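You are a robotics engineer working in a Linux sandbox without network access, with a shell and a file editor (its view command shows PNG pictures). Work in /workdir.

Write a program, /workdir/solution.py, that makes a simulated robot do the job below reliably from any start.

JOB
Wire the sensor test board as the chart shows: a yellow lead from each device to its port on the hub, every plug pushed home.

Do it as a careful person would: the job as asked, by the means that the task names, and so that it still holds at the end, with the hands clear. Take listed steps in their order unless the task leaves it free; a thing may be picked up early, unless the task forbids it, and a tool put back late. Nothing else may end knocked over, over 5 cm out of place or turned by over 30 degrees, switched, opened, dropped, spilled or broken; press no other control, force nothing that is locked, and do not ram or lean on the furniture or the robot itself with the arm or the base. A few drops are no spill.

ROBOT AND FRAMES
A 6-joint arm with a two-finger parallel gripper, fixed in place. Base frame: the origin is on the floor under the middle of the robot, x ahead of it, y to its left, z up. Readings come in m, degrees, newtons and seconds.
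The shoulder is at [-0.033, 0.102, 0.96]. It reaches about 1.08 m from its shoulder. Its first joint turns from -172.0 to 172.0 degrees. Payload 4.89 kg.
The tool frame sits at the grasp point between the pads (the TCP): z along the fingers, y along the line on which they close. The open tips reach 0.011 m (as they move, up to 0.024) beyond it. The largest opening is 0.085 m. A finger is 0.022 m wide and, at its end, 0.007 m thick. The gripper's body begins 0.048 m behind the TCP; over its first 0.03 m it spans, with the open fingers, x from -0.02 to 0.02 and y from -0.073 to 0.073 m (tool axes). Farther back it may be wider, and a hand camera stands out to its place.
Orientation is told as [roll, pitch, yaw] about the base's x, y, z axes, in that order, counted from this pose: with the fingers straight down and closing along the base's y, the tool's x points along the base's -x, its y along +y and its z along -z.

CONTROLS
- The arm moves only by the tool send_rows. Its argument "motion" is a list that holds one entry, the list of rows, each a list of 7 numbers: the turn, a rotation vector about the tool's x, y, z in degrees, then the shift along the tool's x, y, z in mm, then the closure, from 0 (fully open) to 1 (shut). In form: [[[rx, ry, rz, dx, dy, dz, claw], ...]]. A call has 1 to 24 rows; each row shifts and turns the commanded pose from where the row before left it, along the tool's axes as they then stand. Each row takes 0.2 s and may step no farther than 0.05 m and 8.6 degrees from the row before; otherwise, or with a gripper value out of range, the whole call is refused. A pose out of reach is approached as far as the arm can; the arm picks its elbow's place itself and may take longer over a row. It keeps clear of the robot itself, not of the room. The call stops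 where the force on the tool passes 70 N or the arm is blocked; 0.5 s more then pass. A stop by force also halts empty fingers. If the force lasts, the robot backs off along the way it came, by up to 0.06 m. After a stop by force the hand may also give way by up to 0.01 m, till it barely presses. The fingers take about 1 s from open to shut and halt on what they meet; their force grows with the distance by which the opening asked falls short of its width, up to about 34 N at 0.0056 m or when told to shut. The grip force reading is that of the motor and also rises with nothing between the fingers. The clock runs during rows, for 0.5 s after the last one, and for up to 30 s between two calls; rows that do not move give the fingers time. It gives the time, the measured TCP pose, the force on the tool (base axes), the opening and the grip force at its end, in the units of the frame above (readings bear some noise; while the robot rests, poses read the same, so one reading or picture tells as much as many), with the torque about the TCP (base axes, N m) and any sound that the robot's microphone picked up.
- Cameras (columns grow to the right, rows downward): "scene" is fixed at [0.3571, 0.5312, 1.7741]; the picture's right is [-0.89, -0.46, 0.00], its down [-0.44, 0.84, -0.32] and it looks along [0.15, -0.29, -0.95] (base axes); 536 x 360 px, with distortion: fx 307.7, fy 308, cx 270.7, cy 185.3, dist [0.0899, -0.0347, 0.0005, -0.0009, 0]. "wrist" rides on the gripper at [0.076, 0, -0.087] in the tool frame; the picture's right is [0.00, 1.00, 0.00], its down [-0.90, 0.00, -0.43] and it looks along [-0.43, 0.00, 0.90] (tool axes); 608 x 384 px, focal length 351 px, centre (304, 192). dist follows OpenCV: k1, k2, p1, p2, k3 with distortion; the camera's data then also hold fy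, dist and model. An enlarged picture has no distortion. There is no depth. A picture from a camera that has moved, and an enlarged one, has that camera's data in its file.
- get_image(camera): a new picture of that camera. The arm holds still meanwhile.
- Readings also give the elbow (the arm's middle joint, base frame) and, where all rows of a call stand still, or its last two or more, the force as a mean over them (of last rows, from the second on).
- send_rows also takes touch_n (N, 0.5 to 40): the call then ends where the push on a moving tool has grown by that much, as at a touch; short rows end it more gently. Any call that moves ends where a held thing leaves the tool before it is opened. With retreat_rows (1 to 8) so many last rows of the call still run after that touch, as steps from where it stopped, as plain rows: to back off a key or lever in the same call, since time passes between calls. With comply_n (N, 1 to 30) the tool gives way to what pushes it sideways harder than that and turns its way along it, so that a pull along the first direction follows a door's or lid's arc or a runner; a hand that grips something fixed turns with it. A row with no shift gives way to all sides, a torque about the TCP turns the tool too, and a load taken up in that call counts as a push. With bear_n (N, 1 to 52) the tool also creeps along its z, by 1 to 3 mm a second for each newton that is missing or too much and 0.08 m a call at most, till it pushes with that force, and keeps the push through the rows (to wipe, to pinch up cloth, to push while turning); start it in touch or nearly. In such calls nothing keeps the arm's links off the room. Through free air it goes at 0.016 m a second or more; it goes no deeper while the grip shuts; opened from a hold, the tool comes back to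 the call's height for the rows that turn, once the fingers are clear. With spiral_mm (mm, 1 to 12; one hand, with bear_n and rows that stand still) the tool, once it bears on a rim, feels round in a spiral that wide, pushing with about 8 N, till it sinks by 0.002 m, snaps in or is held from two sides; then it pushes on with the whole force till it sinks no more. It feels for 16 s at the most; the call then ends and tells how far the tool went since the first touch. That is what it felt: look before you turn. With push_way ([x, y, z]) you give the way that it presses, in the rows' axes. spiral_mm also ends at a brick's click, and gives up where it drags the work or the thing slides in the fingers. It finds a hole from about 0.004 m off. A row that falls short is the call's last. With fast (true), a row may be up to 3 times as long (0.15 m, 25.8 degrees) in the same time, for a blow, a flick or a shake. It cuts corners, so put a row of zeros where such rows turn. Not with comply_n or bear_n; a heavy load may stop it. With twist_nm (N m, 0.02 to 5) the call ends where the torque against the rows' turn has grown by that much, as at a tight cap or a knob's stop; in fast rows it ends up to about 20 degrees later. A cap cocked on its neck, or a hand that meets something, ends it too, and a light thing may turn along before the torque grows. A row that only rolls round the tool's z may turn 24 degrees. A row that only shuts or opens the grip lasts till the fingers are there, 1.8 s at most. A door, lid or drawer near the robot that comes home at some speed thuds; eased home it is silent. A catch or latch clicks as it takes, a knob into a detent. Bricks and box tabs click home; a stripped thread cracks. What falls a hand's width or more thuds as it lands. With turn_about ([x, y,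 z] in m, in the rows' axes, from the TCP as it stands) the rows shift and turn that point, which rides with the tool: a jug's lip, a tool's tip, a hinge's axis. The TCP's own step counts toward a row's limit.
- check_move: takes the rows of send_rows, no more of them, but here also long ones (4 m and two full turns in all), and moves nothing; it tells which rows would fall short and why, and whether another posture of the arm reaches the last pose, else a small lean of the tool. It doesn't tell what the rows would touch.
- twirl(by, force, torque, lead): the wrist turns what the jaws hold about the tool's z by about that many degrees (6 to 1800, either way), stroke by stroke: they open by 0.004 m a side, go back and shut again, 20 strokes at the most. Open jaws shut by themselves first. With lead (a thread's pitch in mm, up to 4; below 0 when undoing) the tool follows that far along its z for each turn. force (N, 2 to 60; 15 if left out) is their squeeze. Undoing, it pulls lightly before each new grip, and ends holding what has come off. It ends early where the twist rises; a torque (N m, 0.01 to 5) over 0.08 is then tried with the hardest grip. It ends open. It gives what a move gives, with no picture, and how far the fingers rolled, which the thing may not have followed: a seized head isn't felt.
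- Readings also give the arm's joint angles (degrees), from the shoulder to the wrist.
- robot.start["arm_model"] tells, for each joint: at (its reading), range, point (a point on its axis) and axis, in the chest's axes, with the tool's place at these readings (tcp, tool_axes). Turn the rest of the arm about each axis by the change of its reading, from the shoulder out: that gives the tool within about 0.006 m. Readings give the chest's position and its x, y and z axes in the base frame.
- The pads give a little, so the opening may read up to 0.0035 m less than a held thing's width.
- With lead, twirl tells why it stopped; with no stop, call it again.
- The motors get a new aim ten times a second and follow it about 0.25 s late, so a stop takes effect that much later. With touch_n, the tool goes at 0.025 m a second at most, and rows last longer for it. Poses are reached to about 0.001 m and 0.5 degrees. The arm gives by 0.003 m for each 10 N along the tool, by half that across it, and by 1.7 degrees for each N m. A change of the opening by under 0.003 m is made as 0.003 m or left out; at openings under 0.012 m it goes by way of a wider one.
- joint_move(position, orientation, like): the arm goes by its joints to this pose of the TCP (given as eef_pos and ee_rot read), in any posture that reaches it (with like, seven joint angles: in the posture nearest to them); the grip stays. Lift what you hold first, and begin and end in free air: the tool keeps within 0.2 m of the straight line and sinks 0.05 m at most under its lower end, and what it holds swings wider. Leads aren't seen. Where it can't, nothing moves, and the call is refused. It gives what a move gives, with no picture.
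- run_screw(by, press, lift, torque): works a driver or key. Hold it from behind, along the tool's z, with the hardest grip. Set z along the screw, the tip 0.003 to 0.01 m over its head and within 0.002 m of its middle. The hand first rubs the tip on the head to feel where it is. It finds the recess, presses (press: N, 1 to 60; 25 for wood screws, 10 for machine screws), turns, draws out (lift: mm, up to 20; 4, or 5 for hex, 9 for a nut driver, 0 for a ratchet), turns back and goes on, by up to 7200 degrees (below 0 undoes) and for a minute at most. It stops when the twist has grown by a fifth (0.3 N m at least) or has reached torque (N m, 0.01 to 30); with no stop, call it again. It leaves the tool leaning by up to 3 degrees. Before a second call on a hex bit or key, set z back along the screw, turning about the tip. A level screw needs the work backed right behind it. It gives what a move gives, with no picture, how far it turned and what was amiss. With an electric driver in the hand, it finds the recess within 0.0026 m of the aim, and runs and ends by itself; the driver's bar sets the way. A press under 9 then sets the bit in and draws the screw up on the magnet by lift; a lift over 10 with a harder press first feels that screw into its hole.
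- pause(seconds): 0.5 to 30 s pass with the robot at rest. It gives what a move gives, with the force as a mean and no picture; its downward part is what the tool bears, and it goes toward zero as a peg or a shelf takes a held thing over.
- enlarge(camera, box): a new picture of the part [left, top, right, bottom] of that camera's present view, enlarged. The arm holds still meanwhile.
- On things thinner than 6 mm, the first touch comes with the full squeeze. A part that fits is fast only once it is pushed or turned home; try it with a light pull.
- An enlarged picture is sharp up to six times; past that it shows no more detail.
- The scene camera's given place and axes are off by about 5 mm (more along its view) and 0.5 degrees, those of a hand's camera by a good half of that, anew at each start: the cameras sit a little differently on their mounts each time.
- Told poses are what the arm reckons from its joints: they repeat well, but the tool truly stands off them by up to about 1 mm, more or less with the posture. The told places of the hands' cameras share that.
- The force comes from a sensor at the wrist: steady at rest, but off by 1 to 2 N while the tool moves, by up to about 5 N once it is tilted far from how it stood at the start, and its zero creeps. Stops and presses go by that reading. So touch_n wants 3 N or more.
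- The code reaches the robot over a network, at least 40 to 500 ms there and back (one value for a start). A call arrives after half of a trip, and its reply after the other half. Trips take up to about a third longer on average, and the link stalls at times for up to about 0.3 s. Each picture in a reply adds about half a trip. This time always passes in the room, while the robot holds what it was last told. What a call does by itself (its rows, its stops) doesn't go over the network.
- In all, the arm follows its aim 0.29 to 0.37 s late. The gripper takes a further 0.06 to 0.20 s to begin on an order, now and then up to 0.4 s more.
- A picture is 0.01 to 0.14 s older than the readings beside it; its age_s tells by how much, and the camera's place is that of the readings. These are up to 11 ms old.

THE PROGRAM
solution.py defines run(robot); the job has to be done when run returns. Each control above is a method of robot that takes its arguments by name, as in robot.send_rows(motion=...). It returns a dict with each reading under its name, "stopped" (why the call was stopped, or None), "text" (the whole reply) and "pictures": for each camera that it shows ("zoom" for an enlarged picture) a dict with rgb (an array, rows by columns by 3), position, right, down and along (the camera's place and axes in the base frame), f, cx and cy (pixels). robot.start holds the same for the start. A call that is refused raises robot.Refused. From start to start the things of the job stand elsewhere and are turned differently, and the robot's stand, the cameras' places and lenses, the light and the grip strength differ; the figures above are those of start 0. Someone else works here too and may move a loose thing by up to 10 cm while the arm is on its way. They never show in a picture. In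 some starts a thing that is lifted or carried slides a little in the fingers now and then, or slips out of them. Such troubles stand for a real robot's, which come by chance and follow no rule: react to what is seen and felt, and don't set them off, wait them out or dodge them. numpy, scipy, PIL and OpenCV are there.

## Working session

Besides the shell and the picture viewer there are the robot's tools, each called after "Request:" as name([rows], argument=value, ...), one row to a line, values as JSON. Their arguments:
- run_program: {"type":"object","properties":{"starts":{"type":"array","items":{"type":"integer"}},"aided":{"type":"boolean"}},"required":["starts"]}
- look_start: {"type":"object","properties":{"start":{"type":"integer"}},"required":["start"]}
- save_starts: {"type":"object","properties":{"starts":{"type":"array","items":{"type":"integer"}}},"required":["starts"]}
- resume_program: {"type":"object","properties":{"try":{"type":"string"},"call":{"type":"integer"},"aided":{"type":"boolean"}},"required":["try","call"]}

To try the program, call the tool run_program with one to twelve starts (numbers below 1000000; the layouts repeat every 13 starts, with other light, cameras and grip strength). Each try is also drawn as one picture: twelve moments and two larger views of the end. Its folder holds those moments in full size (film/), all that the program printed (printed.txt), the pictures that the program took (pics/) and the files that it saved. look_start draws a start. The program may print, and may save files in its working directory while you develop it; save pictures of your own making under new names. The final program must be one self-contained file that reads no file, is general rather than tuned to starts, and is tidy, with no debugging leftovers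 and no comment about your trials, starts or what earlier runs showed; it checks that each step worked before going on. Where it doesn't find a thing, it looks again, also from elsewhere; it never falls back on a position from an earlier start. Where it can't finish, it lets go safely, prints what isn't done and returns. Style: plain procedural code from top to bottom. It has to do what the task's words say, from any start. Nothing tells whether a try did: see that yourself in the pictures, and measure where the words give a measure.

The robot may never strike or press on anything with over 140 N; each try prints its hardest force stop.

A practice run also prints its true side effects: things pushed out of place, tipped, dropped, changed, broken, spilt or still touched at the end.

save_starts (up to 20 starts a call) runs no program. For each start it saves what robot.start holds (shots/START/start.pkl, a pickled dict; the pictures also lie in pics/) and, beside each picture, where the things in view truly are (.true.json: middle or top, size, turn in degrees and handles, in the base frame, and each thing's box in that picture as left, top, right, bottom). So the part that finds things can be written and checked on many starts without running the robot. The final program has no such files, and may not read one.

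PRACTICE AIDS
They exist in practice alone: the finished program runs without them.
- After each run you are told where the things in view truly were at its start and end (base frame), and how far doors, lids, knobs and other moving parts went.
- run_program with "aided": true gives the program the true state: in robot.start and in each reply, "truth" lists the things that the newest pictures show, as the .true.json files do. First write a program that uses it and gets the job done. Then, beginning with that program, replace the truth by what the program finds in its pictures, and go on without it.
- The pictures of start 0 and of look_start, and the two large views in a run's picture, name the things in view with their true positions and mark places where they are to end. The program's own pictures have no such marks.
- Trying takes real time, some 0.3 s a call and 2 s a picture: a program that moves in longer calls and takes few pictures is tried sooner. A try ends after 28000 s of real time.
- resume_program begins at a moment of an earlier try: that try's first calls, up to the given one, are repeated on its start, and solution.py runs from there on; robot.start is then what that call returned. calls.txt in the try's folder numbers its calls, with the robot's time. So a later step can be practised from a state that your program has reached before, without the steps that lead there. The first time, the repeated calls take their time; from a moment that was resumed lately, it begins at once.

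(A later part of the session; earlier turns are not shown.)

View /workdir/v/end_7002.png

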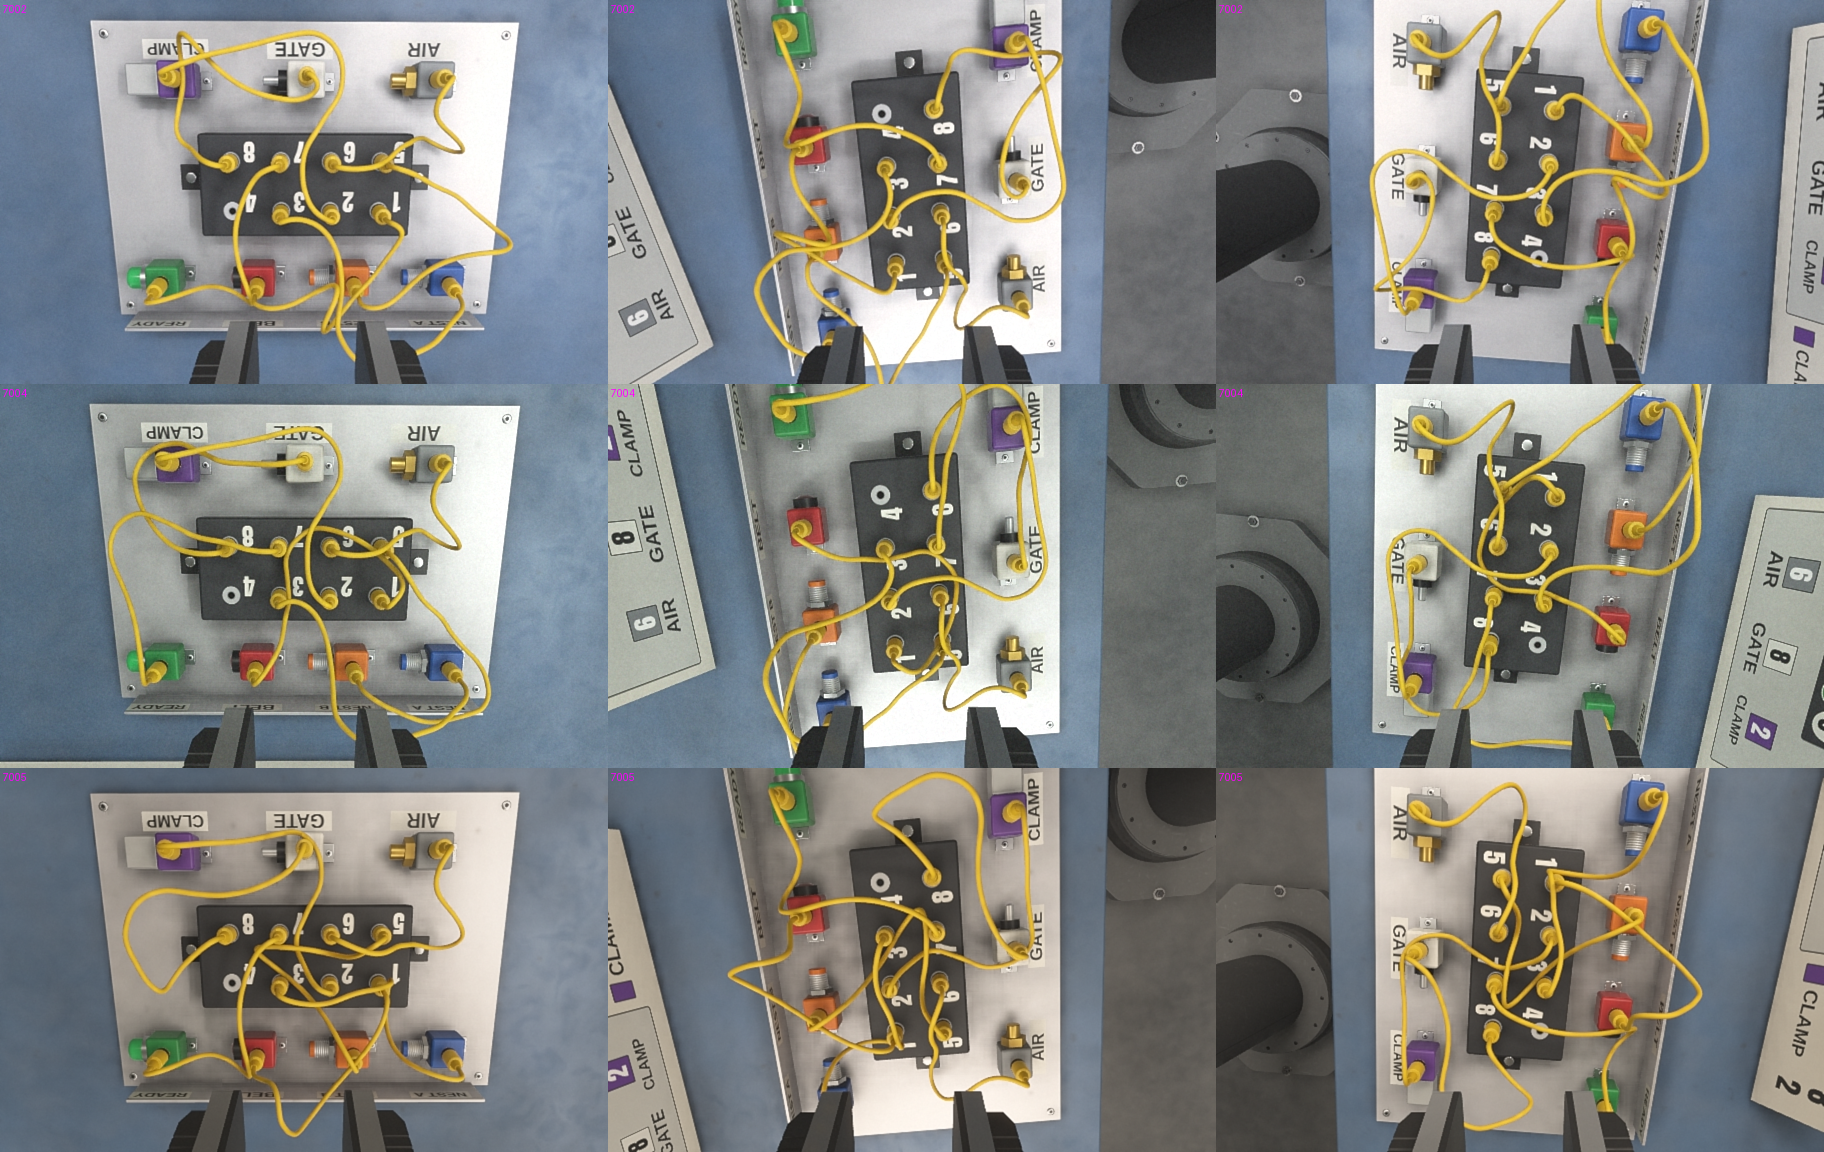

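View /workdir/v/end_7006.png

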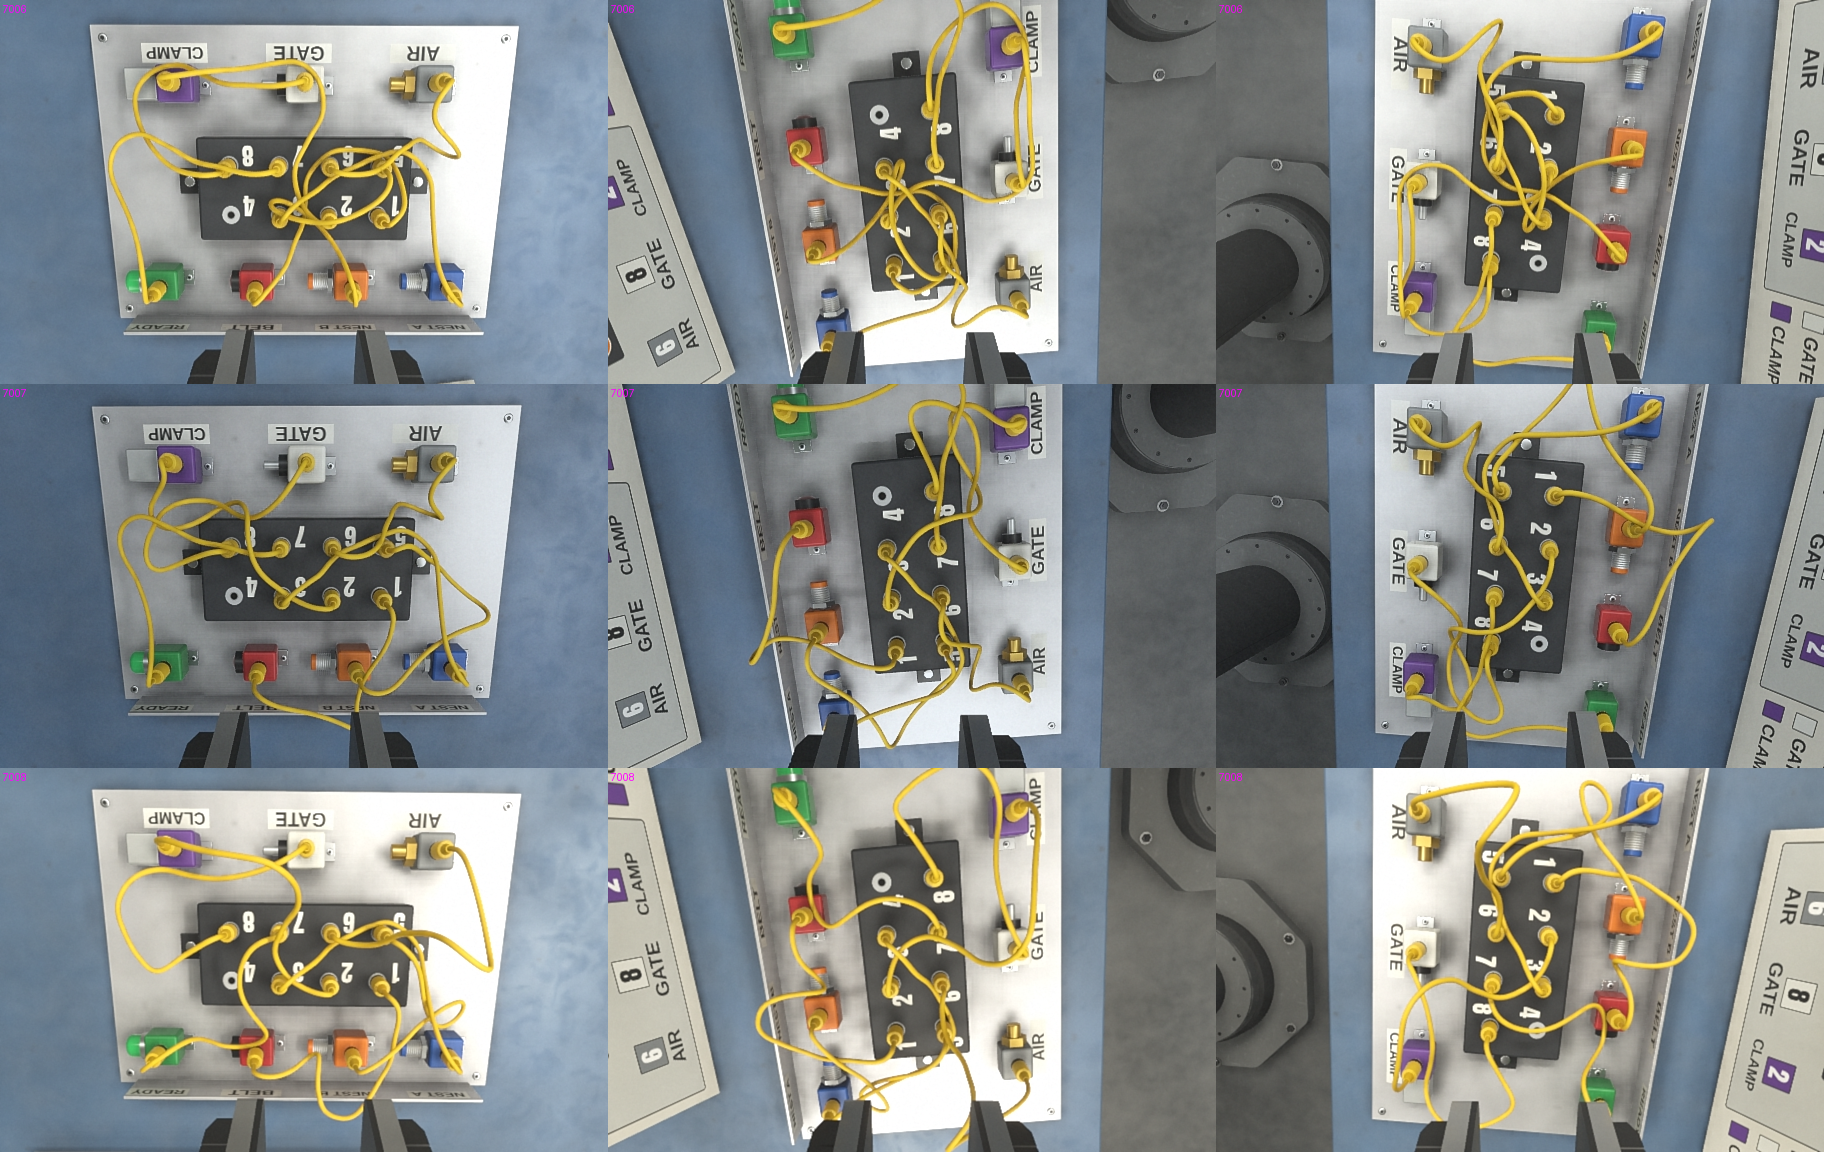

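View /workdir/v/end_7009.png

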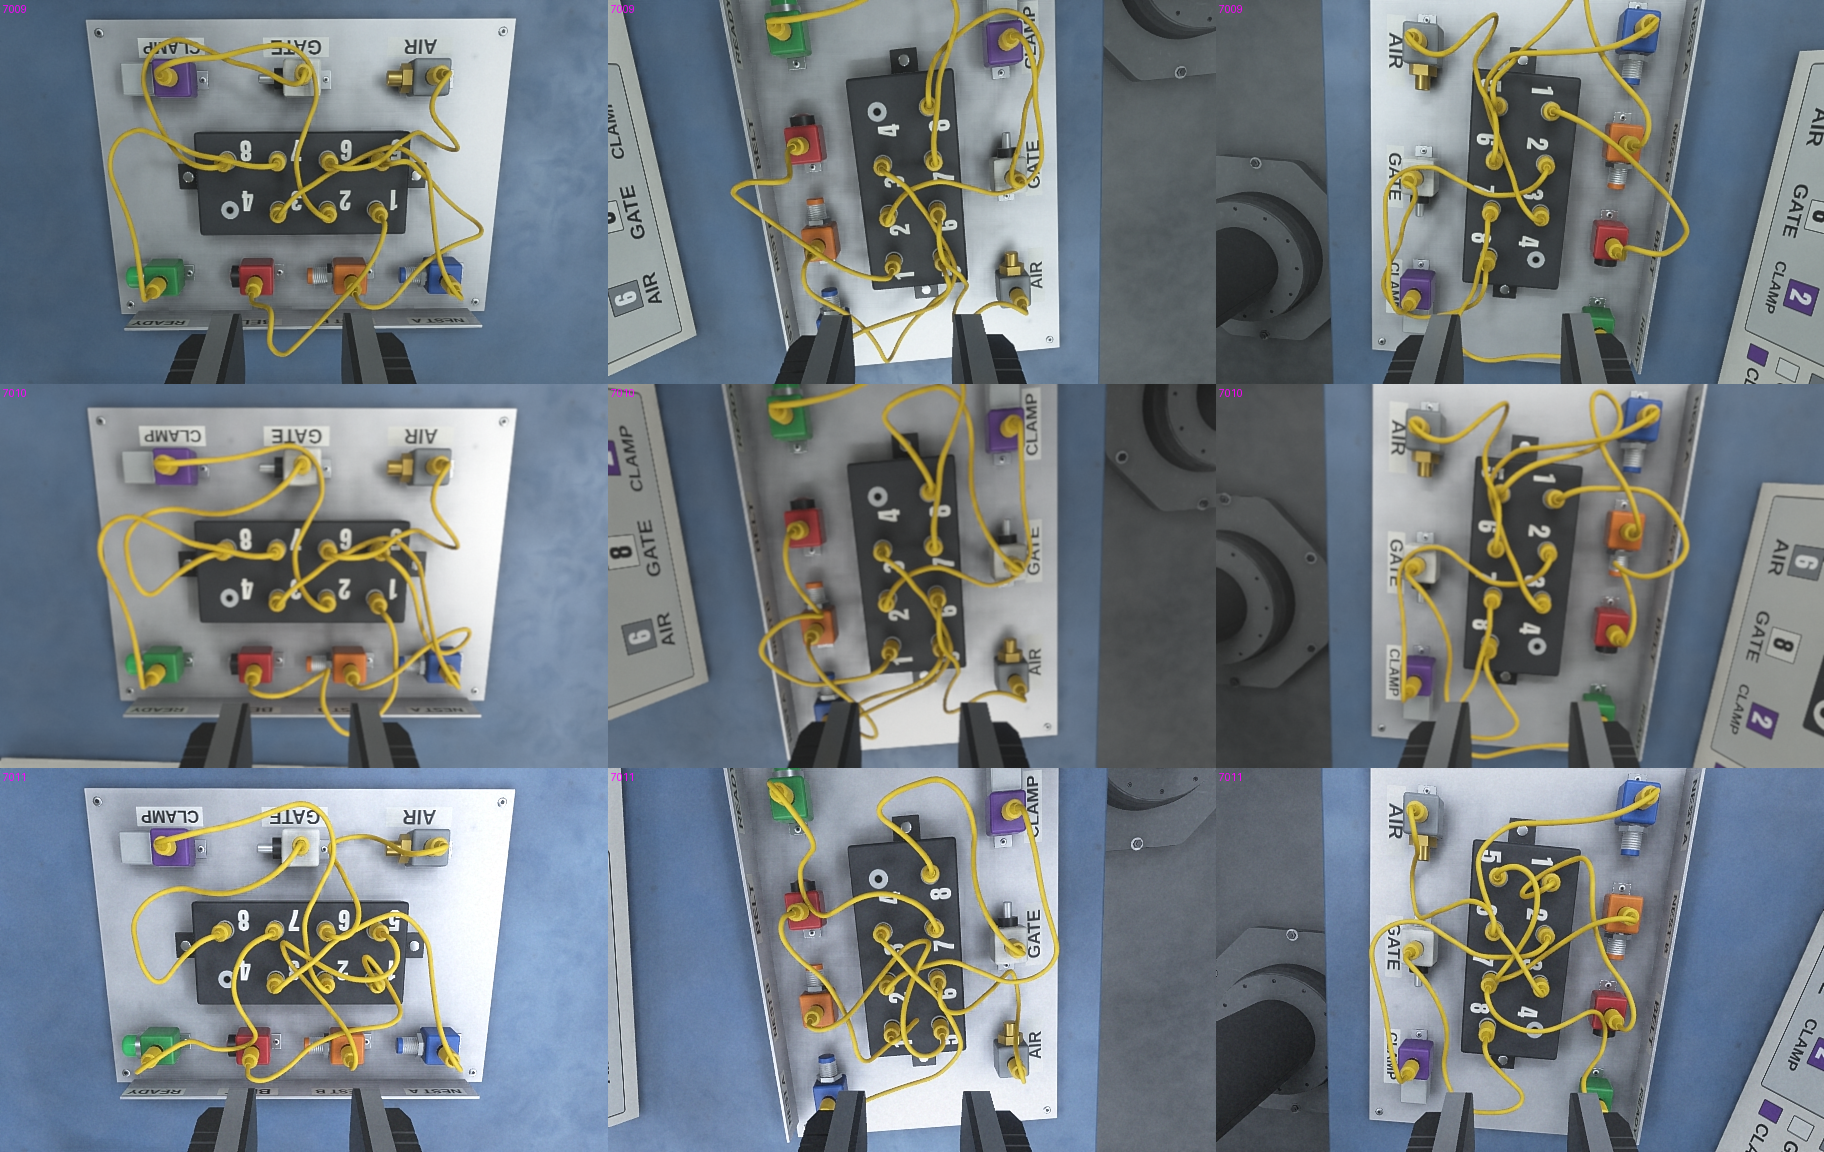

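```bash
cd /workdir && cat src/a_base.py src/b_move.py src/g_job.py src/z_main.py
```

```text
"""Wire the sensor test board: one yellow lead from each device to its port on the hub."""
from contextlib import suppress
from itertools import combinations, product
from types import SimpleNamespace

import cv2
import numpy as np
from scipy import ndimage
from scipy.optimize import least_squares, linear_sum_assignment
from scipy.spatial.transform import Rotation

UP = np.array([0.0, 0.0, 1.0])

# The board, in its own frame: x to the back, y to the left, origin amid the hub at socket level.
PORTS = {n + 1: (0.022 if n < 4 else -0.022, 0.066 - 0.044 * (n % 4)) for n in range(8)}
DEVICES = {"NEST A": (0.09, 0.135), "NEST B": (0.09, 0.045), "BELT": (0.09, -0.045),
           "READY": (0.09, -0.135), "AIR": (-0.09, 0.11), "GATE": (-0.09, 0.0),
           "CLAMP": (-0.09, -0.11)}
SOCKETS = {**PORTS, **DEVICES}
SOCKET_HEIGHT, SEAT = 0.0382, -0.0012
PLATE_HEIGHT = 0.004

# The chart: its size, its lean, the hub drawing on it and the colours that stand for the devices.
CHART_SIZE = (0.42, 0.30)
CHART_LEAN = np.radians(30)
DRAWING_AT = (0.139, 0.138)
DRAWING_SIZE = (0.129, 0.078)
COLOURS = {"NEST A": (0.25, 0.48, 0.92), "NEST B": (1.05, 0.58, 0.2), "BELT": (0.98, 0.25, 0.28),
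           "READY": (0.27, 0.76, 0.4), "AIR": (0.66, 0.68, 0.72), "GATE": (1.08, 1.08, 1.08),
           "CLAMP": (0.56, 0.31, 0.76), None: (0.28, 0.28, 0.3)}

# A plug, along its axis from the face that meets the socket.
PIN, BAND, BODY, TAIL = 0.009, (0.0025, 0.0071), 0.0273, 0.039
RADIUS = 0.0071
STROKE = 0.003
EDGES = (0.0022, 0.0082, 0.028)
DIPS = np.radians([-50, -25, 0, 25, 50, 70, 89])

# The hand.
LENS = np.array([0.0765, 0.0, -0.0868])
LENS_AXES = np.array([[0, 1, 0], [-0.9028, 0, -0.4301], [-0.4301, 0, 0.9028]]).T
FINGER_TIP, FINGER_HALF = 0.0235, 0.011
PICTURE = (608, 384)
JAWS = 0.026
HOVER = 0.085
TRIES = 10

S = SimpleNamespace()


class Trouble(Exception):
    """A step did not work."""


# ---------------------------------------------------------------- geometry

def unit(v):
    v = np.asarray(v, float)
    return v / np.maximum(np.linalg.norm(v, axis=-1, keepdims=True), 1e-12)


def spin(angle):
    c, s = np.cos(angle), np.sin(angle)
    return np.array([[c, -s, 0], [s, c, 0], [0, 0, 1]])


def attitude(yaw, pitch, roll=0.0):
    """Tool axes as columns; a positive pitch lifts the camera's side of the hand."""
    return Rotation.from_euler("xyz", [roll, pitch, yaw], degrees=True).as_matrix() * [-1, 1, -1]


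def on_board(x, y, z=0.0):
    return S.origin + spin(S.yaw) @ [x, y, z]


def to_board(points):
    return (np.asarray(points) - S.origin) @ spin(S.yaw)


def socket_at(name):
    return on_board(*SOCKETS[name])


# ---------------------------------------------------------------- moving

def note(reply):
    """Take over the readings of a reply, and keep what was heard."""
    S.reply = reply
    S.at = np.array(reply["eef_pos"], float)
    roll, pitch, yaw = reply["ee_rot"]
    S.axes = attitude(yaw, pitch, roll)
    S.heard += str(reply.get("heard") or "")
    log("HEARD", reply["heard"]) if reply.get("heard") and reply["heard"] != "snap" else None
    S.popped |= "pop" in str(reply.get("heard"))
    S.halt = reply["stopped"] or ("out of reach" if "out of reach" in reply["text"] else "")
    if S.halt:
        S.aim = (S.at, S.axes)


def glide(poses, step=0.035, turn=8.0, **options):
    """Go through the poses on straight lines; tells whether the end was reached."""
    rows = []
    at, axes = S.aim
    for goal, goal_axes in poses:
        twist = Rotation.from_matrix(axes.T @ goal_axes).as_rotvec()
        n = int(np.ceil(max(np.linalg.norm(goal - at) / step, np.degrees(np.linalg.norm(twist)) / turn, 1e-6)))
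        for k in range(n):
            now = axes @ Rotation.from_rotvec(twist * k / n).as_matrix()
            rows.append([float(v) for v in (*np.degrees(twist / n), *((goal - at) @ now * 1000 / n), S.claw)])
        at, axes = goal, goal_axes
    calls = -(-len(rows) // 24)
    for part in np.array_split(np.array(rows), calls):
        note(S.robot.send_rows(motion=[part.tolist()], **options))
        if S.halt:
            log("STOPPED", S.halt[:70], S.reply["contact_force"]) if options.get("touch_n", 0) < 10 or "reach" in S.halt else None
            return False
    S.aim = (at, axes)
    return True


def set_grip(width):
    """Open or shut the fingers to a width."""
    S.claw = float(np.clip(1 - width / 0.085, 0, 1))
    note(S.robot.send_rows(motion=[[[0, 0, 0, 0, 0, 0, S.claw]]]))


def holding():
    return S.claw == 1 and 0.009 < S.reply["grip_width"] < 0.0175


# ---------------------------------------------------------------- the job

def half_wired():
    return [device for device, port in S.pairs.items() if (device in S.seated) != (port in S.seated)]


def unfinished():
    return [device for device in DEVICES if device not in S.seated or S.pairs[device] not in S.seated]


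def over_board(side):
    return [on_board(x, side * y) for y in (0.1, -0.1) for x in (-0.06, 0.08)]


def search(places, doubt):
    """Look at the places in turn for a plug whose doubt is under 1; gives it and the others round it, or None."""
    for place in places:
        plugs = inspect(np.array([*place[:2], S.table + 0.015]), -80 * np.sign(to_board(place)[1]), 0.4, 0.32)
        found = confirm(sorted((p for p in plugs if doubt(p) < 1), key=lambda p: doubt(p) - 2 * p.score))
        if found:
            return found
    return None


def take_lead(first, port, side):
    """Grip a loose lead by a plug, a dropped lead before a fresh one; gives the spot for its other plug."""
    found = None
    if S.stray is not None or S.fallen:
        places = [on_board(0, side * 0.22) if S.stray is None else S.stray, *over_board(side)]
        found = search(places, lambda p: rested(p) + 0.5 * (not in_open(p)))
    S.fallen = False
    plugs = take_stock(side)
    spot = landing(port, side)

    def cost(plug):
        grip = plan_grip(plug, [p for p in plugs if p is not plug], first, spot)[0]
        return min(grip, 5) + 8 * np.linalg.norm(plug.face - spot) + 10 * max(0.8 - plug.score, 0)

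    found = found or confirm(sorted(plugs, key=cost))
    if not found:
        plugs = take_stock(-side)
        found = confirm(sorted(plugs, key=cost))
    table = [on_board(x, side * y) for y in (0.3, -0.3, 0.45, -0.45) for x in (-0.07, 0.15)]
    found = found or search(over_board(side) + table, lambda p: 0.5 * (not in_open(p)))
    if not found:
        S.shunned.clear()
        raise Trouble("no loose lead was found")
    plug, others = found
    pick_up(plug, others, first, spot, beside_board(np.sign(to_board(plug.face)[1])))
    if S.setbacks and not lift_lead():
        raise Trouble("the lead is caught")
    return spot


def take_back(name):
    """Pull a half-wired lead out by the plug in this socket, and lift it clear of the others."""
    at, axes = poses_for(socket_at(name) + SEAT * UP, -UP, upright(), range(0, 360, 10))
    heading = spin(S.yaw) @ direction(np.pi / 2 + 1.1 * S.setbacks, 0)
    cost = strain(at, axes, JAWS) + strain(at + 0.3 * UP, axes, JAWS).clip(0, 2) + 3 * (axes[:, :, 1] @ heading) ** 2
    k = cost.argmin()
    travel(at[k] + HOVER * UP, axes[k], headroom=0.14)
    if not glide([(at[k] + 0.003 * UP, axes[k])], step=0.005, touch_n=10):
        raise Trouble("the fingers did not get down to the seated plug")
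    pull_out(name)
    if not lift_lead():
        plug_in(name, S.landings[-1])
        S.stray = S.landings[-1]
        raise Trouble("the lead is caught")


def finish_lead(device, port):
    """Find the free plug of the lead that is in the port, and push it into the device."""
    def doubt(plug):
        out = (plug.face - socket_at(port)) * [1, 1, 0]
        if rested(plug) or np.linalg.norm(out) > 0.345 or len(half_wired()) > 1 and not in_open(plug):
            return np.inf
        untied = 0.7 * (not tethered(plug, views)) if in_open(plug) else 0.1
        return untied + 1 - unit(plug.way * [1, 1, 0]) @ unit(out)

    side = np.sign(to_board(S.stray)[1])
    views, plugs = scan_side(side)
    places = [S.stray, on_board(0.1, 0.22 * side), on_board(-0.1, 0.22 * side)]
    found = search(places, doubt) or search(places + over_board(side), lambda p: doubt(p) / 2.11)
    snap("lying")
    if not found:
        S.stray = None
        raise Trouble("the lead's free plug was not found")
    S.resting += [p for p in plugs if np.linalg.norm(p.middle - found[0].middle) > 0.012]
    pick_up(*found, device, socket_at(port), round_socket(port, side))
    plug_in(device, socket_at(port))
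    withdraw()
    snap("done")


def empty_sockets(yaws, pitch):
    """Those of the sockets thought to be filled in which no plug shows, as seen from three sides."""
    shares = []
    for yaw in yaws:
        travel(*vantage(S.origin + 0.02 * UP, np.degrees(S.yaw) + yaw, pitch, 0.44, 135)[0])
        view = look(S.origin + 0.02 * UP, 0.52)
        keep("check", view)
        row = []
        for name in S.seated:
            front = unit((view.at - socket_at(name)) * [1, 1, 0])
            rim = RADIUS * np.array([spin(angle) @ front for angle in (-0.6, 0, 0.6)])
            points = socket_at(name) + rim + np.array([0.014, 0.019, 0.024])[:, None, None] * UP
            row.append(sample(view.yellow, project(view, points)).mean())
        shares.append(row)
    log("check", S.seated, np.round(np.array(shares, float) * 9).astype(int).tolist())
    return [name for name, seen in zip(S.seated, np.transpose(shares)) if np.sum(seen < 0.5) >= 2]


def check_plugs():
    """Strike the plugs that have come out from the list; if one was heard to, look twice for it."""
    empty = empty_sockets((0, 85, -85), 8)
    if S.popped and not empty:
        empty = empty_sockets((-45, 45, 120), -12)
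    for name in empty:
        print(f"The plug in socket {name} has come out")
    S.seated, S.popped = [name for name in S.seated if name not in empty], False
    S.fallen |= any(set(pair) & set(empty) and not set(pair) & set(S.seated) for pair in S.pairs.items())


def let_go():
    """After trouble: set down what the hand still holds beside the hub, open it and rise."""
    if S.held and S.reply["grip_width"] > 0.0015:
        side = 1 if to_board(S.at if S.stray is None else S.stray)[1] > 0 else -1
        S.stray = on_board(0, side * 0.2, -SOCKET_HEIGHT)
        at, axes = poses_for(S.stray + 0.03 * UP, -UP, S.held, range(0, 360, 10))
        cost = np.minimum(strain(at, axes, JAWS), 9) - axes[:, :, 1] @ S.axes[:, 1]
        glide(route((at[cost.argmin()], axes[cost.argmin()]), 0.12), step=0.005, turn=3.0, touch_n=7)
        glide([(np.array([*S.at[:2], at[cost.argmin(), 2] - 0.025]), S.axes)], step=0.004, touch_n=4)
    release()
    withdraw()


def wire(device, port):
    """Bring the lead of a device on from where it stands: first into the port, then into the device."""
    side = np.sign(PORTS[port][1] if abs(PORTS[port][1]) > 0.04 else DEVICES[device][1] or PORTS[port][1])
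    if port not in S.seated or S.stray is None:
        first = port
        if device in S.seated or port in S.seated:
            spot = landing(port, side)
            take_back(device if device in S.seated else port)
        else:
            # Among other leads only an upright hand keeps clear, so the grip is changed in the device's socket.
            first = port if len(S.seated) < 6 else device
            spot = take_lead(first, port, side)
        lay_out(first, port, spot)
        plug_in(first, spot)
        if first != port:
            pull_out(first)
            plug_in(port, spot)
        withdraw()
    finish_lead(device, port)


def connect(device, port):
    """Wire one device, with fresh tries after trouble."""
    S.landings, S.shunned, S.stray = [], [], None
    for attempt in range(TRIES):
        S.attempt = attempt
        log("=====", device)
        dump(f"S{S.reply['time_s']:04.0f}.pkl")
        try:
            wire(device, port)
            return
        except Trouble as trouble:
            print(f"{device}: {trouble}")
            log("TROUBLE", trouble)
            snap("trouble")
            S.setbacks += 1
            let_go()
        if S.popped:
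            check_plugs()
        if attempt % 4 == 3 and port in S.seated:
            S.stray = None


def turn_of(device):
    """Sort key: outer ports come first, and of these and of the rest those that another lead will lie over."""
    port = S.pairs[device]
    over = [rod_distance(socket_at(port), socket_at(other), socket_at(S.pairs[other]))
            for other in DEVICES if other != device]
    return abs(PORTS[port][1]) < 0.04, min(over)


def work():
    """Wire the devices in turn: a lead that is half in comes first, one that would not go in comes last."""
    failures = dict.fromkeys(DEVICES, 0)
    for _ in range(16):
        todo = [device for device in unfinished() if failures[device] < 2]
        if not todo:
            return
        device = min(todo, key=lambda d: (failures[d], d not in half_wired(), turn_of(d)))
        connect(device, S.pairs[device])
        failures[device] += device in unfinished()
        if S.popped or not unfinished():
            check_plugs()


def run(robot):
    S.robot, S.chest, S.focal = robot, np.array(robot.start["chest position"]), robot.start["pictures"]["wrist"]["f"]
    S.table, S.origin, S.chart, S.pairs = S.chest[2] - 0.22, None, None, {}
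    S.mount, S.balance = np.zeros(6), np.ones(3)
    S.claw, S.held, S.heard, S.popped = 0.0, None, "", False
    S.seated, S.sides, S.resting, S.stray, S.fallen = [], {}, [], None, False
    S.setbacks, S.attempt = 0, 0
    note(robot.start)
    S.aim = (S.at, S.axes)
    try:
        survey_board()
        S.pairs = read_chart()
        log("board", np.round(S.origin, 3), round(np.degrees(S.yaw)), S.pairs)
        set_grip(JAWS)
        take_stock(-1)
        work()
    except (Trouble, robot.Refused) as trouble:
        print("Stopped:", trouble)
        S.aim = (S.at, S.axes)
        with suppress(robot.Refused):
            let_go()
    for device in unfinished():
        print("Not done: the lead of", device)
    log("SEATED", len(S.seated))
    dump("Send.pkl")
    log_truth()
```

```bash
cd /workdir && cat src/f_grip.py
```

```text
# ---------------------------------------------------------------- gripping and plugging in

def take(plug, pose, start=0 * UP):
    """Grip a plug with the tool in the given pose, coming down at an offset from there, and lift it a little."""
    at, axes = pose
    face, way = (plug.face - at) @ axes, plug.way @ axes
    log("grip slant", round(np.degrees(np.arctan2(way[0], way[2]))), np.round(angles_of(axes, at)), np.round(to_board(plug.face), 3), np.round(plug.way, 2))
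    back = unit(UP - 0.6 * axes[:, 2])
    travel(at + start + 0.035 * back, axes, headroom=0.14)
    for gap in (0.012, 0.0):
        close = fit_plug([look(plug.middle, 0.09)], plug.face, plug.way)
        log("recheck", close and (round(close.score, 2), np.round((close.middle - plug.middle) * 1000, 1)))
        if close is None or close.score < 0.45 or np.linalg.norm(close.middle - plug.middle) > 0.006:
            S.shunned.append(plug.middle)
            raise Trouble("the plug is no longer where it was seen")
        if close.score > 0.6:
            at, plug = at + close.middle - plug.middle, close
        glide([(at + start + (gap + 0.003) * back, axes), (at + start + gap * back, axes)], step=0.008)
    if start.any():
        glide([(at, axes)], step=0.004, touch_n=8)
    set_grip(0)
    log("closed", S.reply["grip_width"], S.reply["grip_force"], S.reply["contact_force"])
    S.stray = plug.middle
    if holding():
        S.held = (face * [1, 0, 1], way)
        S.resting = [p for p in S.resting if not alike(p, plug, 0.008)]
        if in_open(plug):
            glide([(at + 0.03 * UP, axes)], step=0.012)
        elif not glide([(at + 0.13 * UP, axes)], step=0.004, touch_n=5) and holding():
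            glide([(at + 0.004 * UP, axes)], step=0.004, touch_n=8)
            release()
            S.shunned.append(plug.middle)
            raise Trouble("another cord is caught with the plug")
    if not holding():
        raise Trouble("the plug was missed")


def held_upright():
    return abs(S.held[1][0]) < 0.3


def measure_hold(pushed):
    """Find how the held plug sits between the fingers, from the edges of its band and body."""
    face, way = S.held
    view = look(S.at + S.axes @ (face - 0.01 * way), 0.1)
    slant = np.arctan2(way[0], way[2])
    # Seen from behind, a slide looks like a shift to the side, and the shift is the likelier one.
    spread = (0.0008, 0.002, 0.14 if pushed else 0.05) if held_upright() else (0.004, 0.0012, 0.14)
    changes = np.array(list(product(*(np.linspace(-3, 3, n) for n in (81, 13, 25)))))
    slide, side, turn = (changes * spread).T[..., None]
    ways = np.hstack([np.sin(slant + turn), 0 * turn, np.cos(slant + turn)])
    faces = face + 0.015 * (ways - way) + slide * way + side * np.cross([0, 1, 0], way)
    fronts = np.cross([0, 1, 0], ways) * np.sign(np.cross([0, 1, 0], way) @ (LENS - face))
    arc = np.radians(np.linspace(-50, 50, 7))[:, None]
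    rim = 0.007 * (np.cos(arc) * fronts[:, None] + np.sin(arc) * [0, 1, 0])
    pixels_per_mm = view.f / 130
    red = cv2.GaussianBlur(np.log(view.rgb[..., 0] + 8), (0, 0), 0.35 * pixels_per_mm)
    rise = np.gradient(red, axis=0) * pixels_per_mm * (-1 if (way @ LENS_AXES)[1] > 0 else 1)
    edges = [view.tool_at + ((faces - s * ways)[:, None] + rim) @ view.tool_axes.T for s in EDGES]
    steps = [sample(rise, project(view, edge), 0).mean(-1) for edge in edges]
    band = np.minimum(-steps[0], 1) + np.minimum(steps[1], 1)
    score = band + np.minimum(np.abs(steps[2]), 0.5) - 0.03 * dot(changes, changes)
    k = score.argmax()
    log("hold", np.round([slide[k, 0] * 1000, side[k, 0] * 1000, np.degrees(turn[k, 0])], 1), np.round([v[k] for v in steps], 2))
    keep("hold", (view, S.held, (faces[k], ways[k])))
    if min(-steps[0][k], steps[1][k]) > 0.18:
        S.held = (faces[k], ways[k])


def see_socket(name):
    """The socket's place as the camera shows it now, or as surveyed if its hole does not stand out."""
    view = look(socket_at(name) + 0.01 * UP, 0.1)
    step = 0.0002
    grid = plane_grid(socket_at(name), np.eye(3)[0], np.eye(3)[1], (0.0075, 0.0075), step)
    patch = plane_grid(np.zeros(3), np.eye(3)[0], np.eye(3)[1], (0.0055, 0.0055), step)
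    hole = np.clip((np.linalg.norm(patch, axis=-1) - 0.0031) / 0.0005 + 0.5, 0, 1)
    score, place = best_match(flatten(view, view.rgb.mean(2), grid), hole)
    log("hole", round(score, 2), np.round((grid[place] - socket_at(name)) * 1000, 1))
    keep("hole", view)
    return grid[place] if score > 0.8 and np.linalg.norm(grid[place] - socket_at(name)) < 0.0013 else socket_at(name)


def pose_over(place, hold, axes):
    """The tool pose, turned like the given axes, that has a plug upright with its face at the place."""
    places, turns = poses_for(place, -UP, hold, range(0, 360, 2))
    k = dot(turns[:, :, 1], axes[:, 1]).argmax()
    return places[k], turns[k]


def sweep(at, axes, attempt):
    """Circle the pin just over its socket, to shed the cords under the plug and push away those near the hole."""
    middle = at + (PIN + 0.002) * UP
    angles = 2.4 * attempt + (-1) ** attempt * np.radians(np.arange(0, 451, 30))
    for radius in (0.012, 0.009, 0.006):
        circle = middle + radius * direction(angles, 0)
        if np.isfinite(strain(circle, np.array([axes] * len(circle)), 0.016)).all():
            glide([(circle[0] + 0.007 * UP, axes)], step=0.008)
            glide([(circle[0] - 0.005 * UP, axes)], step=0.0015, touch_n=4)
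            rise = (S.at[2] + 0.002 - middle[2]) * UP
            glide([(place + rise, axes) for place in (circle[0], *circle, middle)], step=0.007)
            log("NOTE swept", radius, np.round(rise[2] * 1000, 1))
            return


def feel_length(height):
    """The pin stood beside the hole with the tool this far above its aim: that tells how far the plug sticks out."""
    excess = height - PIN + SEAT
    if held_upright() and 0.002 < abs(excess) < 0.012:
        log("NOTE length", round(excess * 1000, 1))
        S.held = (S.held[0] + excess * S.held[1], S.held[1])


def probe(at, axes, clear):
    """Go over to a pose at a clear height above it and sink to a touch; gives the height that is left."""
    clear = np.clip(clear, 0.015, 0.025)
    glide([(np.array([*S.at[:2], at[2] + clear + 0.001]), axes), (at + clear * UP, axes)], step=0.006)
    glide([(at - 0.008 * UP, axes)], step=0.002, touch_n=10)
    return S.at[2] - at[2]


def find_hole(at, axes):
    """Lower the pin where it should enter, then round that place, until it sinks in; gives how far off, or None."""
    frame = np.array([unit(np.cross(UP, axes[:, 1])), unit(axes[:, 1] * [1, 1, 0])])
    shifts = 0.0028 * np.array([(0, 0), (1, 0), (-1, 0), (0, 1), (0, -1), (2, 0), (-2, 0)]) @ frame
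    heights = []
    for shift in shifts:
        heights.append(probe(at + shift, axes, heights[-1] + 0.004 if heights else 0))
        log("touch" if heights[-1] < 0.0075 and not shift.any() else "NOTE probe", len(heights), np.round((S.at - at) * 1000, 1), S.heard)
        if heights[-1] < 0.0075:
            return np.linalg.norm(shift)
    level = sorted(heights)[2]
    feel_length(level)
    if min(heights) > level - 0.0024:
        return None
    shift = shifts[np.argmin(heights)]
    probe(at + shift, axes, level + 0.004)
    log("NOTE deepest", np.round((S.at - at) * 1000, 1))
    return np.linalg.norm(shift)


def press(depth, force, stroke):
    """Push down on a plug; tells whether it snapped in after a full stroke, which a cord under it would cut short."""
    S.heard, start = "", S.at[2]
    glide([(S.at - depth * UP, S.axes)], step=0.002, touch_n=force)
    log("NOTE short" if start - S.at[2] <= stroke and "snap" in S.heard else "stroke", force, round((start - S.at[2]) * 1000, 1), S.heard)
    return "snap" in S.heard and start - S.at[2] > stroke


def push_home(name, at, axes, attempt):
    """Push the held plug into the socket below it; tells whether it is home."""
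    S.heard, stroke = "", STROKE if attempt < 6 else -STROKE
    shift = find_hole(at, axes)
    if shift is not None:
        home = "snap" in S.heard or press(0.015, 22, stroke)
        log("pushed", np.round((S.at - at) * 1000, 1), S.heard or "NOSNAP")
        if "snap" in S.heard:
            return home
    height = S.at[2] - at[2]
    if not (attempt % 3 == 2 or shift is not None and shift < 0.003 and height < 0.0047):
        return False
    if pin_caught():
        return press_shoulder(name, stroke)
    if shift is not None:
        feel_length(height + 0.001)
    return False


def pin_caught():
    """Whether the held plug's pin is in a hole: it then resists a small move to either side."""
    at, axes = S.at + 0.0005 * UP, S.axes
    pushes = []
    for side in (1, -1):
        glide([(at + side * 0.003 * axes[:, 1], axes)] * 3)
        pushes.append(S.reply["contact_force"] @ axes[:, 1])
    glide([(at, axes)])
    log("NOTE caught", np.round(pushes, 1))
    return pushes[1] - pushes[0] > 10.5


def release():
    """Ease off and open the fingers a little."""
    glide([(S.at + 0.0005 * UP, S.axes)])
    set_grip(JAWS)
    S.held = None


def duck(side):
    """Slip out from under a cord: dip the side of the hand on which it lies, and back away from there."""
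    tilted = Rotation.from_rotvec(0.5 * np.cross(UP, side)).as_matrix() @ S.axes
    poses = [(S.at - 0.02 * UP, S.axes), (S.at - 0.05 * side - 0.01 * UP, tilted), (S.at - 0.1 * side, tilted)]
    if all(np.isfinite(strain(*pose, JAWS)) for pose in poses):
        glide(poses, step=0.004, turn=2.0, touch_n=4.5)
        log("NOTE ducked", np.round(side, 2), S.halt[:30])


def withdraw():
    """Draw the open fingers back from a plug and up, without pulling on a cord that lies over the hand."""
    back, rest = -S.axes[:, 2], np.array(S.reply["ft_torque"])
    path = [S.at + 0.02 * back + 0.01 * UP, S.at + 0.05 * back + 0.07 * UP]
    for _ in range(4):
        top = np.array([*path[-1][:2], max(path[-1][2], S.table + 0.2)])
        if glide([(place, S.axes) for place in (*path, top)], step=0.004, touch_n=5) or "reach" in S.halt:
            return
        log("NOTE hooked", np.round(to_board(S.at), 3), S.reply["contact_force"], S.reply["ft_torque"], rest)
        duck(unit(np.cross(S.reply["ft_torque"] - rest, UP) + 1e-6 * S.axes[:, 0] * [1, 1, 0]))
        path = [S.at]


def grip_from_behind(name, rise=0.0):
    """Bring the open fingers upright over a plug that stands in this socket, and shut them."""
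    at, axes = pose_over(socket_at(name) + (SEAT + rise) * UP, upright(), S.axes)
    glide([(at + 0.003 * UP, axes), (at, axes)], step=0.01, turn=5.0)
    set_grip(0)
    log("regrip", S.reply["grip_width"], S.reply["contact_force"])


def press_shoulder(name, stroke):
    """Let a half-inserted plug find its own line, and push on its shoulder; if it is not home then, grip it again."""
    release()
    grip_from_behind(name, 0.027)
    home = press(0.02, 28, stroke)
    log("SHOULDER", S.heard, np.round(S.at[2] - S.origin[2], 4))
    if not home:
        release()
        grip_from_behind(name, 0.003)
        if not holding():
            raise Trouble("the plug fell out of its socket")
        S.held = upright()
    return home


def plug_in(name, toward):
    """Push the held plug home and open the fingers; each further try has the hand turned another way."""
    tried = []
    for attempt in range(9):
        places, turns, cost = insertions(S.held, name, toward)
        cost += sum(np.clip(turns[:, :, 1] @ closing - 0.7, 0, 1) * 4 for closing in tried)
        if not np.isfinite(cost.min()):
            raise Trouble("the plug cannot be brought to its socket as it is held")
        at, axes = places[cost.argmin()], turns[cost.argmin()]
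        log("insert", name, round(cost.min(), 2), np.round(angles_of(axes, at)))
        travel(at + HOVER * UP, axes, headroom=0.12)
        measure_hold(attempt > 0)
        at, axes = pose_over(socket_at(name) + SEAT * UP, S.held, axes)
        glide([(at + 0.028 * UP, axes), (at + 0.025 * UP, axes)], step=0.016)
        if S.halt or not holding():
            raise Trouble("the plug did not get to its socket")
        at, axes = pose_over(see_socket(name) + SEAT * UP, S.held, axes)
        if attempt:
            sweep(at, axes, attempt)
            keep("swept", look(socket_at(name) + 0.01 * UP, 0.1))
        if push_home(name, at, axes, attempt):
            S.seated.append(name)
            release()
            return
        snap("failed")
        tried.append(axes[:, 1])
        glide([(S.at + 0.02 * UP, S.axes)], step=0.005)
    raise Trouble("the plug did not go home")


def pull_out(name):
    """With the fingers open round a seated plug or just above it: grip it from behind and pull it out."""
    grip_from_behind(name)
    if not holding() or S.reply["grip_width"] > 0.0155:
        raise Trouble("the seated plug was not gripped cleanly")
    S.heard, others_popped = "", S.popped
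    glide([(S.at + 0.018 * UP, S.axes)], step=0.003, touch_n=35)
    log("pulled", S.heard, S.halt[:40])
    if "pop" not in S.heard and S.halt:
        raise Trouble("the plug did not come out")
    S.seated.remove(name)
    S.held, S.popped = upright(), others_popped


def lift_lead():
    """Raise the held plug, from another side where its lead catches; tells whether the lead came clear."""
    for k in range(6):
        inward = unit((S.chest - S.at) * [1, 1, 0])
        tops = np.array([[*S.at[:2], S.table + height] + shift * inward
                         for height in (0.45, 0.4, 0.35, 0.3, 0.2) for shift in (0, 0.05, 0.1, 0.15)])
        top = tops[arm_at(tops + 0.04 * UP, np.array([S.axes] * len(tops)))[2].argmax()]
        first = np.array([*S.at[:2], max(S.at[2], S.table + 0.15)])
        clear = glide([(first, S.axes), (top, S.axes)], step=0.004, touch_n=5 + 0.3 * k)
        if not holding():
            raise Trouble("the plug slipped out of the fingers")
        if clear or "out of reach" in S.halt:
            return True
        lower = np.array([*S.at[:2], max(S.at[2] - 0.05, min(S.at[2], S.table + 0.15))])
        glide([(lower, S.axes)], step=0.01)
        if lower[2] > S.table + 0.14:
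            glide([(lower + 0.05 * direction(2.4 * k, 0), S.axes)], step=0.004, touch_n=4)
    return False


def lay_out(name, port, spot):
    """Lift the whole lead and trail its free plug over the spot, in line with the port, on the way to a socket."""
    at, axes, cost = insertions(S.held, name, spot)
    inward = unit((socket_at(port) - spot) * [1, 1, 0])
    over = at - socket_at(name) + spot - 0.05 * cord_side(S.held, axes) - (0.02 if name == port else 0.06) * inward
    path = [over + 0.32 * UP, over + 0.25 * UP, over + 0.08 * inward + 0.225 * UP]
    k = (cost + 10 * sum(~arm_at(places, axes)[2] for places in path)).argmin()
    crosses_board = to_board(S.at)[1] * np.sign(to_board(spot)[1]) < 0.15
    travel(path[0][k], axes[k], headroom=0.42 if crosses_board else 0.34)
    note(S.robot.pause(seconds=1.5))
    glide([(places[k], axes[k]) for places in path[1:]] + [(at[k] + HOVER * UP, axes[k])], step=0.02)
    S.stray = spot
    if not holding():
        raise Trouble("the plug slipped out of the fingers")


def put_down(choices):
    """Lay the held plug flat at the best of the given places, and let go."""
    options = []
    now = S.axes @ S.held[1]
    for plug in choices:
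        at, axes = poses_for(plug.face + 0.001 * UP, plug.way, S.held, (0, 180))
        cost = strain(at, axes, JAWS, slack=0.003) + 0.4 * (2 - axes[:, :, 1] @ S.axes[:, 1] - plug.way @ now)
        if np.isfinite(cost.min()):
            cost += 2 * crowding(plug) + 2 * np.linalg.norm(plug.face - S.at) + awkwardness(plug) + sum(
                np.exp(-np.linalg.norm(plug.face - tried) / 0.02) for tried in S.landings)
            options.append((cost.min(), at[cost.argmin()], axes[cost.argmin()], plug))
    if not options:
        raise Trouble("there is no place to lay the plug")
    _, at, axes, plug = min(options, key=lambda option: option[0])
    log("PUT DOWN", np.round(to_board(plug.face), 3), np.round(plug.way, 2))
    travel(at + 0.02 * UP, axes, headroom=0.06)
    glide([(at, axes)], step=0.004, touch_n=5)
    release()
    withdraw()
    S.stray = plug.middle
    S.landings.append(plug.face)
    return plug


def drag_aside(plug, others):
    """Draw a plug that lies against something aside by its cord; gives it as it should lie then, or None."""
    side = 0.035 * unit(np.cross(UP, plug.way))
    shift = max((side, -side), key=lambda s: room_at(plug.middle + np.outer([0.4, 1], s) + 0.015 * UP, others).min())
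    for back, depth, turn in product(np.arange(0.048, 0.09, 0.008), (0.01, 0.005), (0, 180)):
        cord = plug.face - back * plug.way
        floor = lying(cord, plug.way).face[2] - RADIUS
        at = np.array([*cord[:2], max(cord[2] - depth, floor + 0.0005) + FINGER_TIP])
        axes = attitude(heading_yaw(plug.way) + turn, 0)
        if all(np.isfinite(strain(place, axes, JAWS, others, 0.001)) for place in (at, at + shift + 0.005 * UP)):
            log("NOTE drag", back, depth, turn, np.round(shift, 3))
            travel(at + 0.04 * UP, axes, headroom=0.14)
            glide([(at, axes)], step=0.004, touch_n=6)
            set_grip(0)
            log("NOTE cord", S.reply["grip_width"])
            glide([(S.at + 0.008 * UP, axes), (S.at + shift + 0.008 * UP, axes)], step=0.004, touch_n=6)
            release()
            withdraw()
            S.stray = plug.middle + shift
            return SimpleNamespace(middle=plug.middle + shift, way=plug.way, views=0)
    return None


def beside_board(side):
    """Places for a loose lead's plug next to the board."""
    return [lying(on_board(x, side * y), spin(S.yaw) @ direction(np.radians(heading * side), 0))
            for x, y, heading in product((-0.07, -0.02, 0.03, 0.08), (0.22, 0.26), (-40, -65, -90))]


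def round_socket(name, side):
    """Places on one side of the board for the free plug of a lead that is in this socket."""
    ways = direction(np.radians(np.arange(0, 360, 12)), 0)
    places = [lying(socket_at(name) + 0.215 * way + TAIL * spin(turn) @ way, spin(turn) @ way)
              for way in ways for turn in (0, 0.45, -0.45, 0.9, -0.9)]
    return [p for p in places if abs(to_board(p.face)[0]) < 0.12 and side * to_board(p.face)[1] > 0.16]


def fresh(plug):
    """Whether the plug has given trouble less than twice where it lies."""
    return sum(np.linalg.norm(plug.middle - place) < 0.012 for place in S.shunned) < 2


def confirm(plugs, within=0.02):
    """The first of the plugs that a close look bears out and the others round it, or None."""
    for plug in filter(fresh, plugs):
        seen = inspect(plug.middle, heading_yaw(plug.way), 0.2)
        sure = [p for p in seen
                if p.score > 0.72 or plug.views > 1 and p.score + plug.score > 1.3 and alike(p, plug, 0.003)]
        nearest = min(sure, key=lambda p: np.linalg.norm(p.middle - plug.middle), default=None)
        if nearest and np.linalg.norm(nearest.middle - plug.middle) < within:
            return nearest, [p for p in seen if p is not nearest and p.score > 0.65]
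        if not sure and plug.views > 1 and plug.score > 0.78:
            return plug, []
        S.shunned += [plug.middle] * 2
    return None


def pick_up(plug, others, name, toward, places):
    """Grip a plug so that it can go into the socket; one that lies badly is first moved to one of the places."""
    for _ in range(4):
        pose = plan_grip(plug, others, name, toward)[1]
        if pose:
            return take(plug, pose)
        pose, start = plan_grip(plug, others)[1], 0 * UP
        if pose is None:
            pose, start = slide_in(plug, others)
        if pose:
            take(plug, pose, start)
        moved = put_down(places) if pose else drag_aside(plug, others)
        if moved is None:
            break
        found = confirm([moved], 0.08)
        if not found:
            raise Trouble("the plug is not where it was put")
        plug, others = found
    S.shunned += [plug.middle] * 2
    raise Trouble("the plug cannot be gripped where it lies")
```

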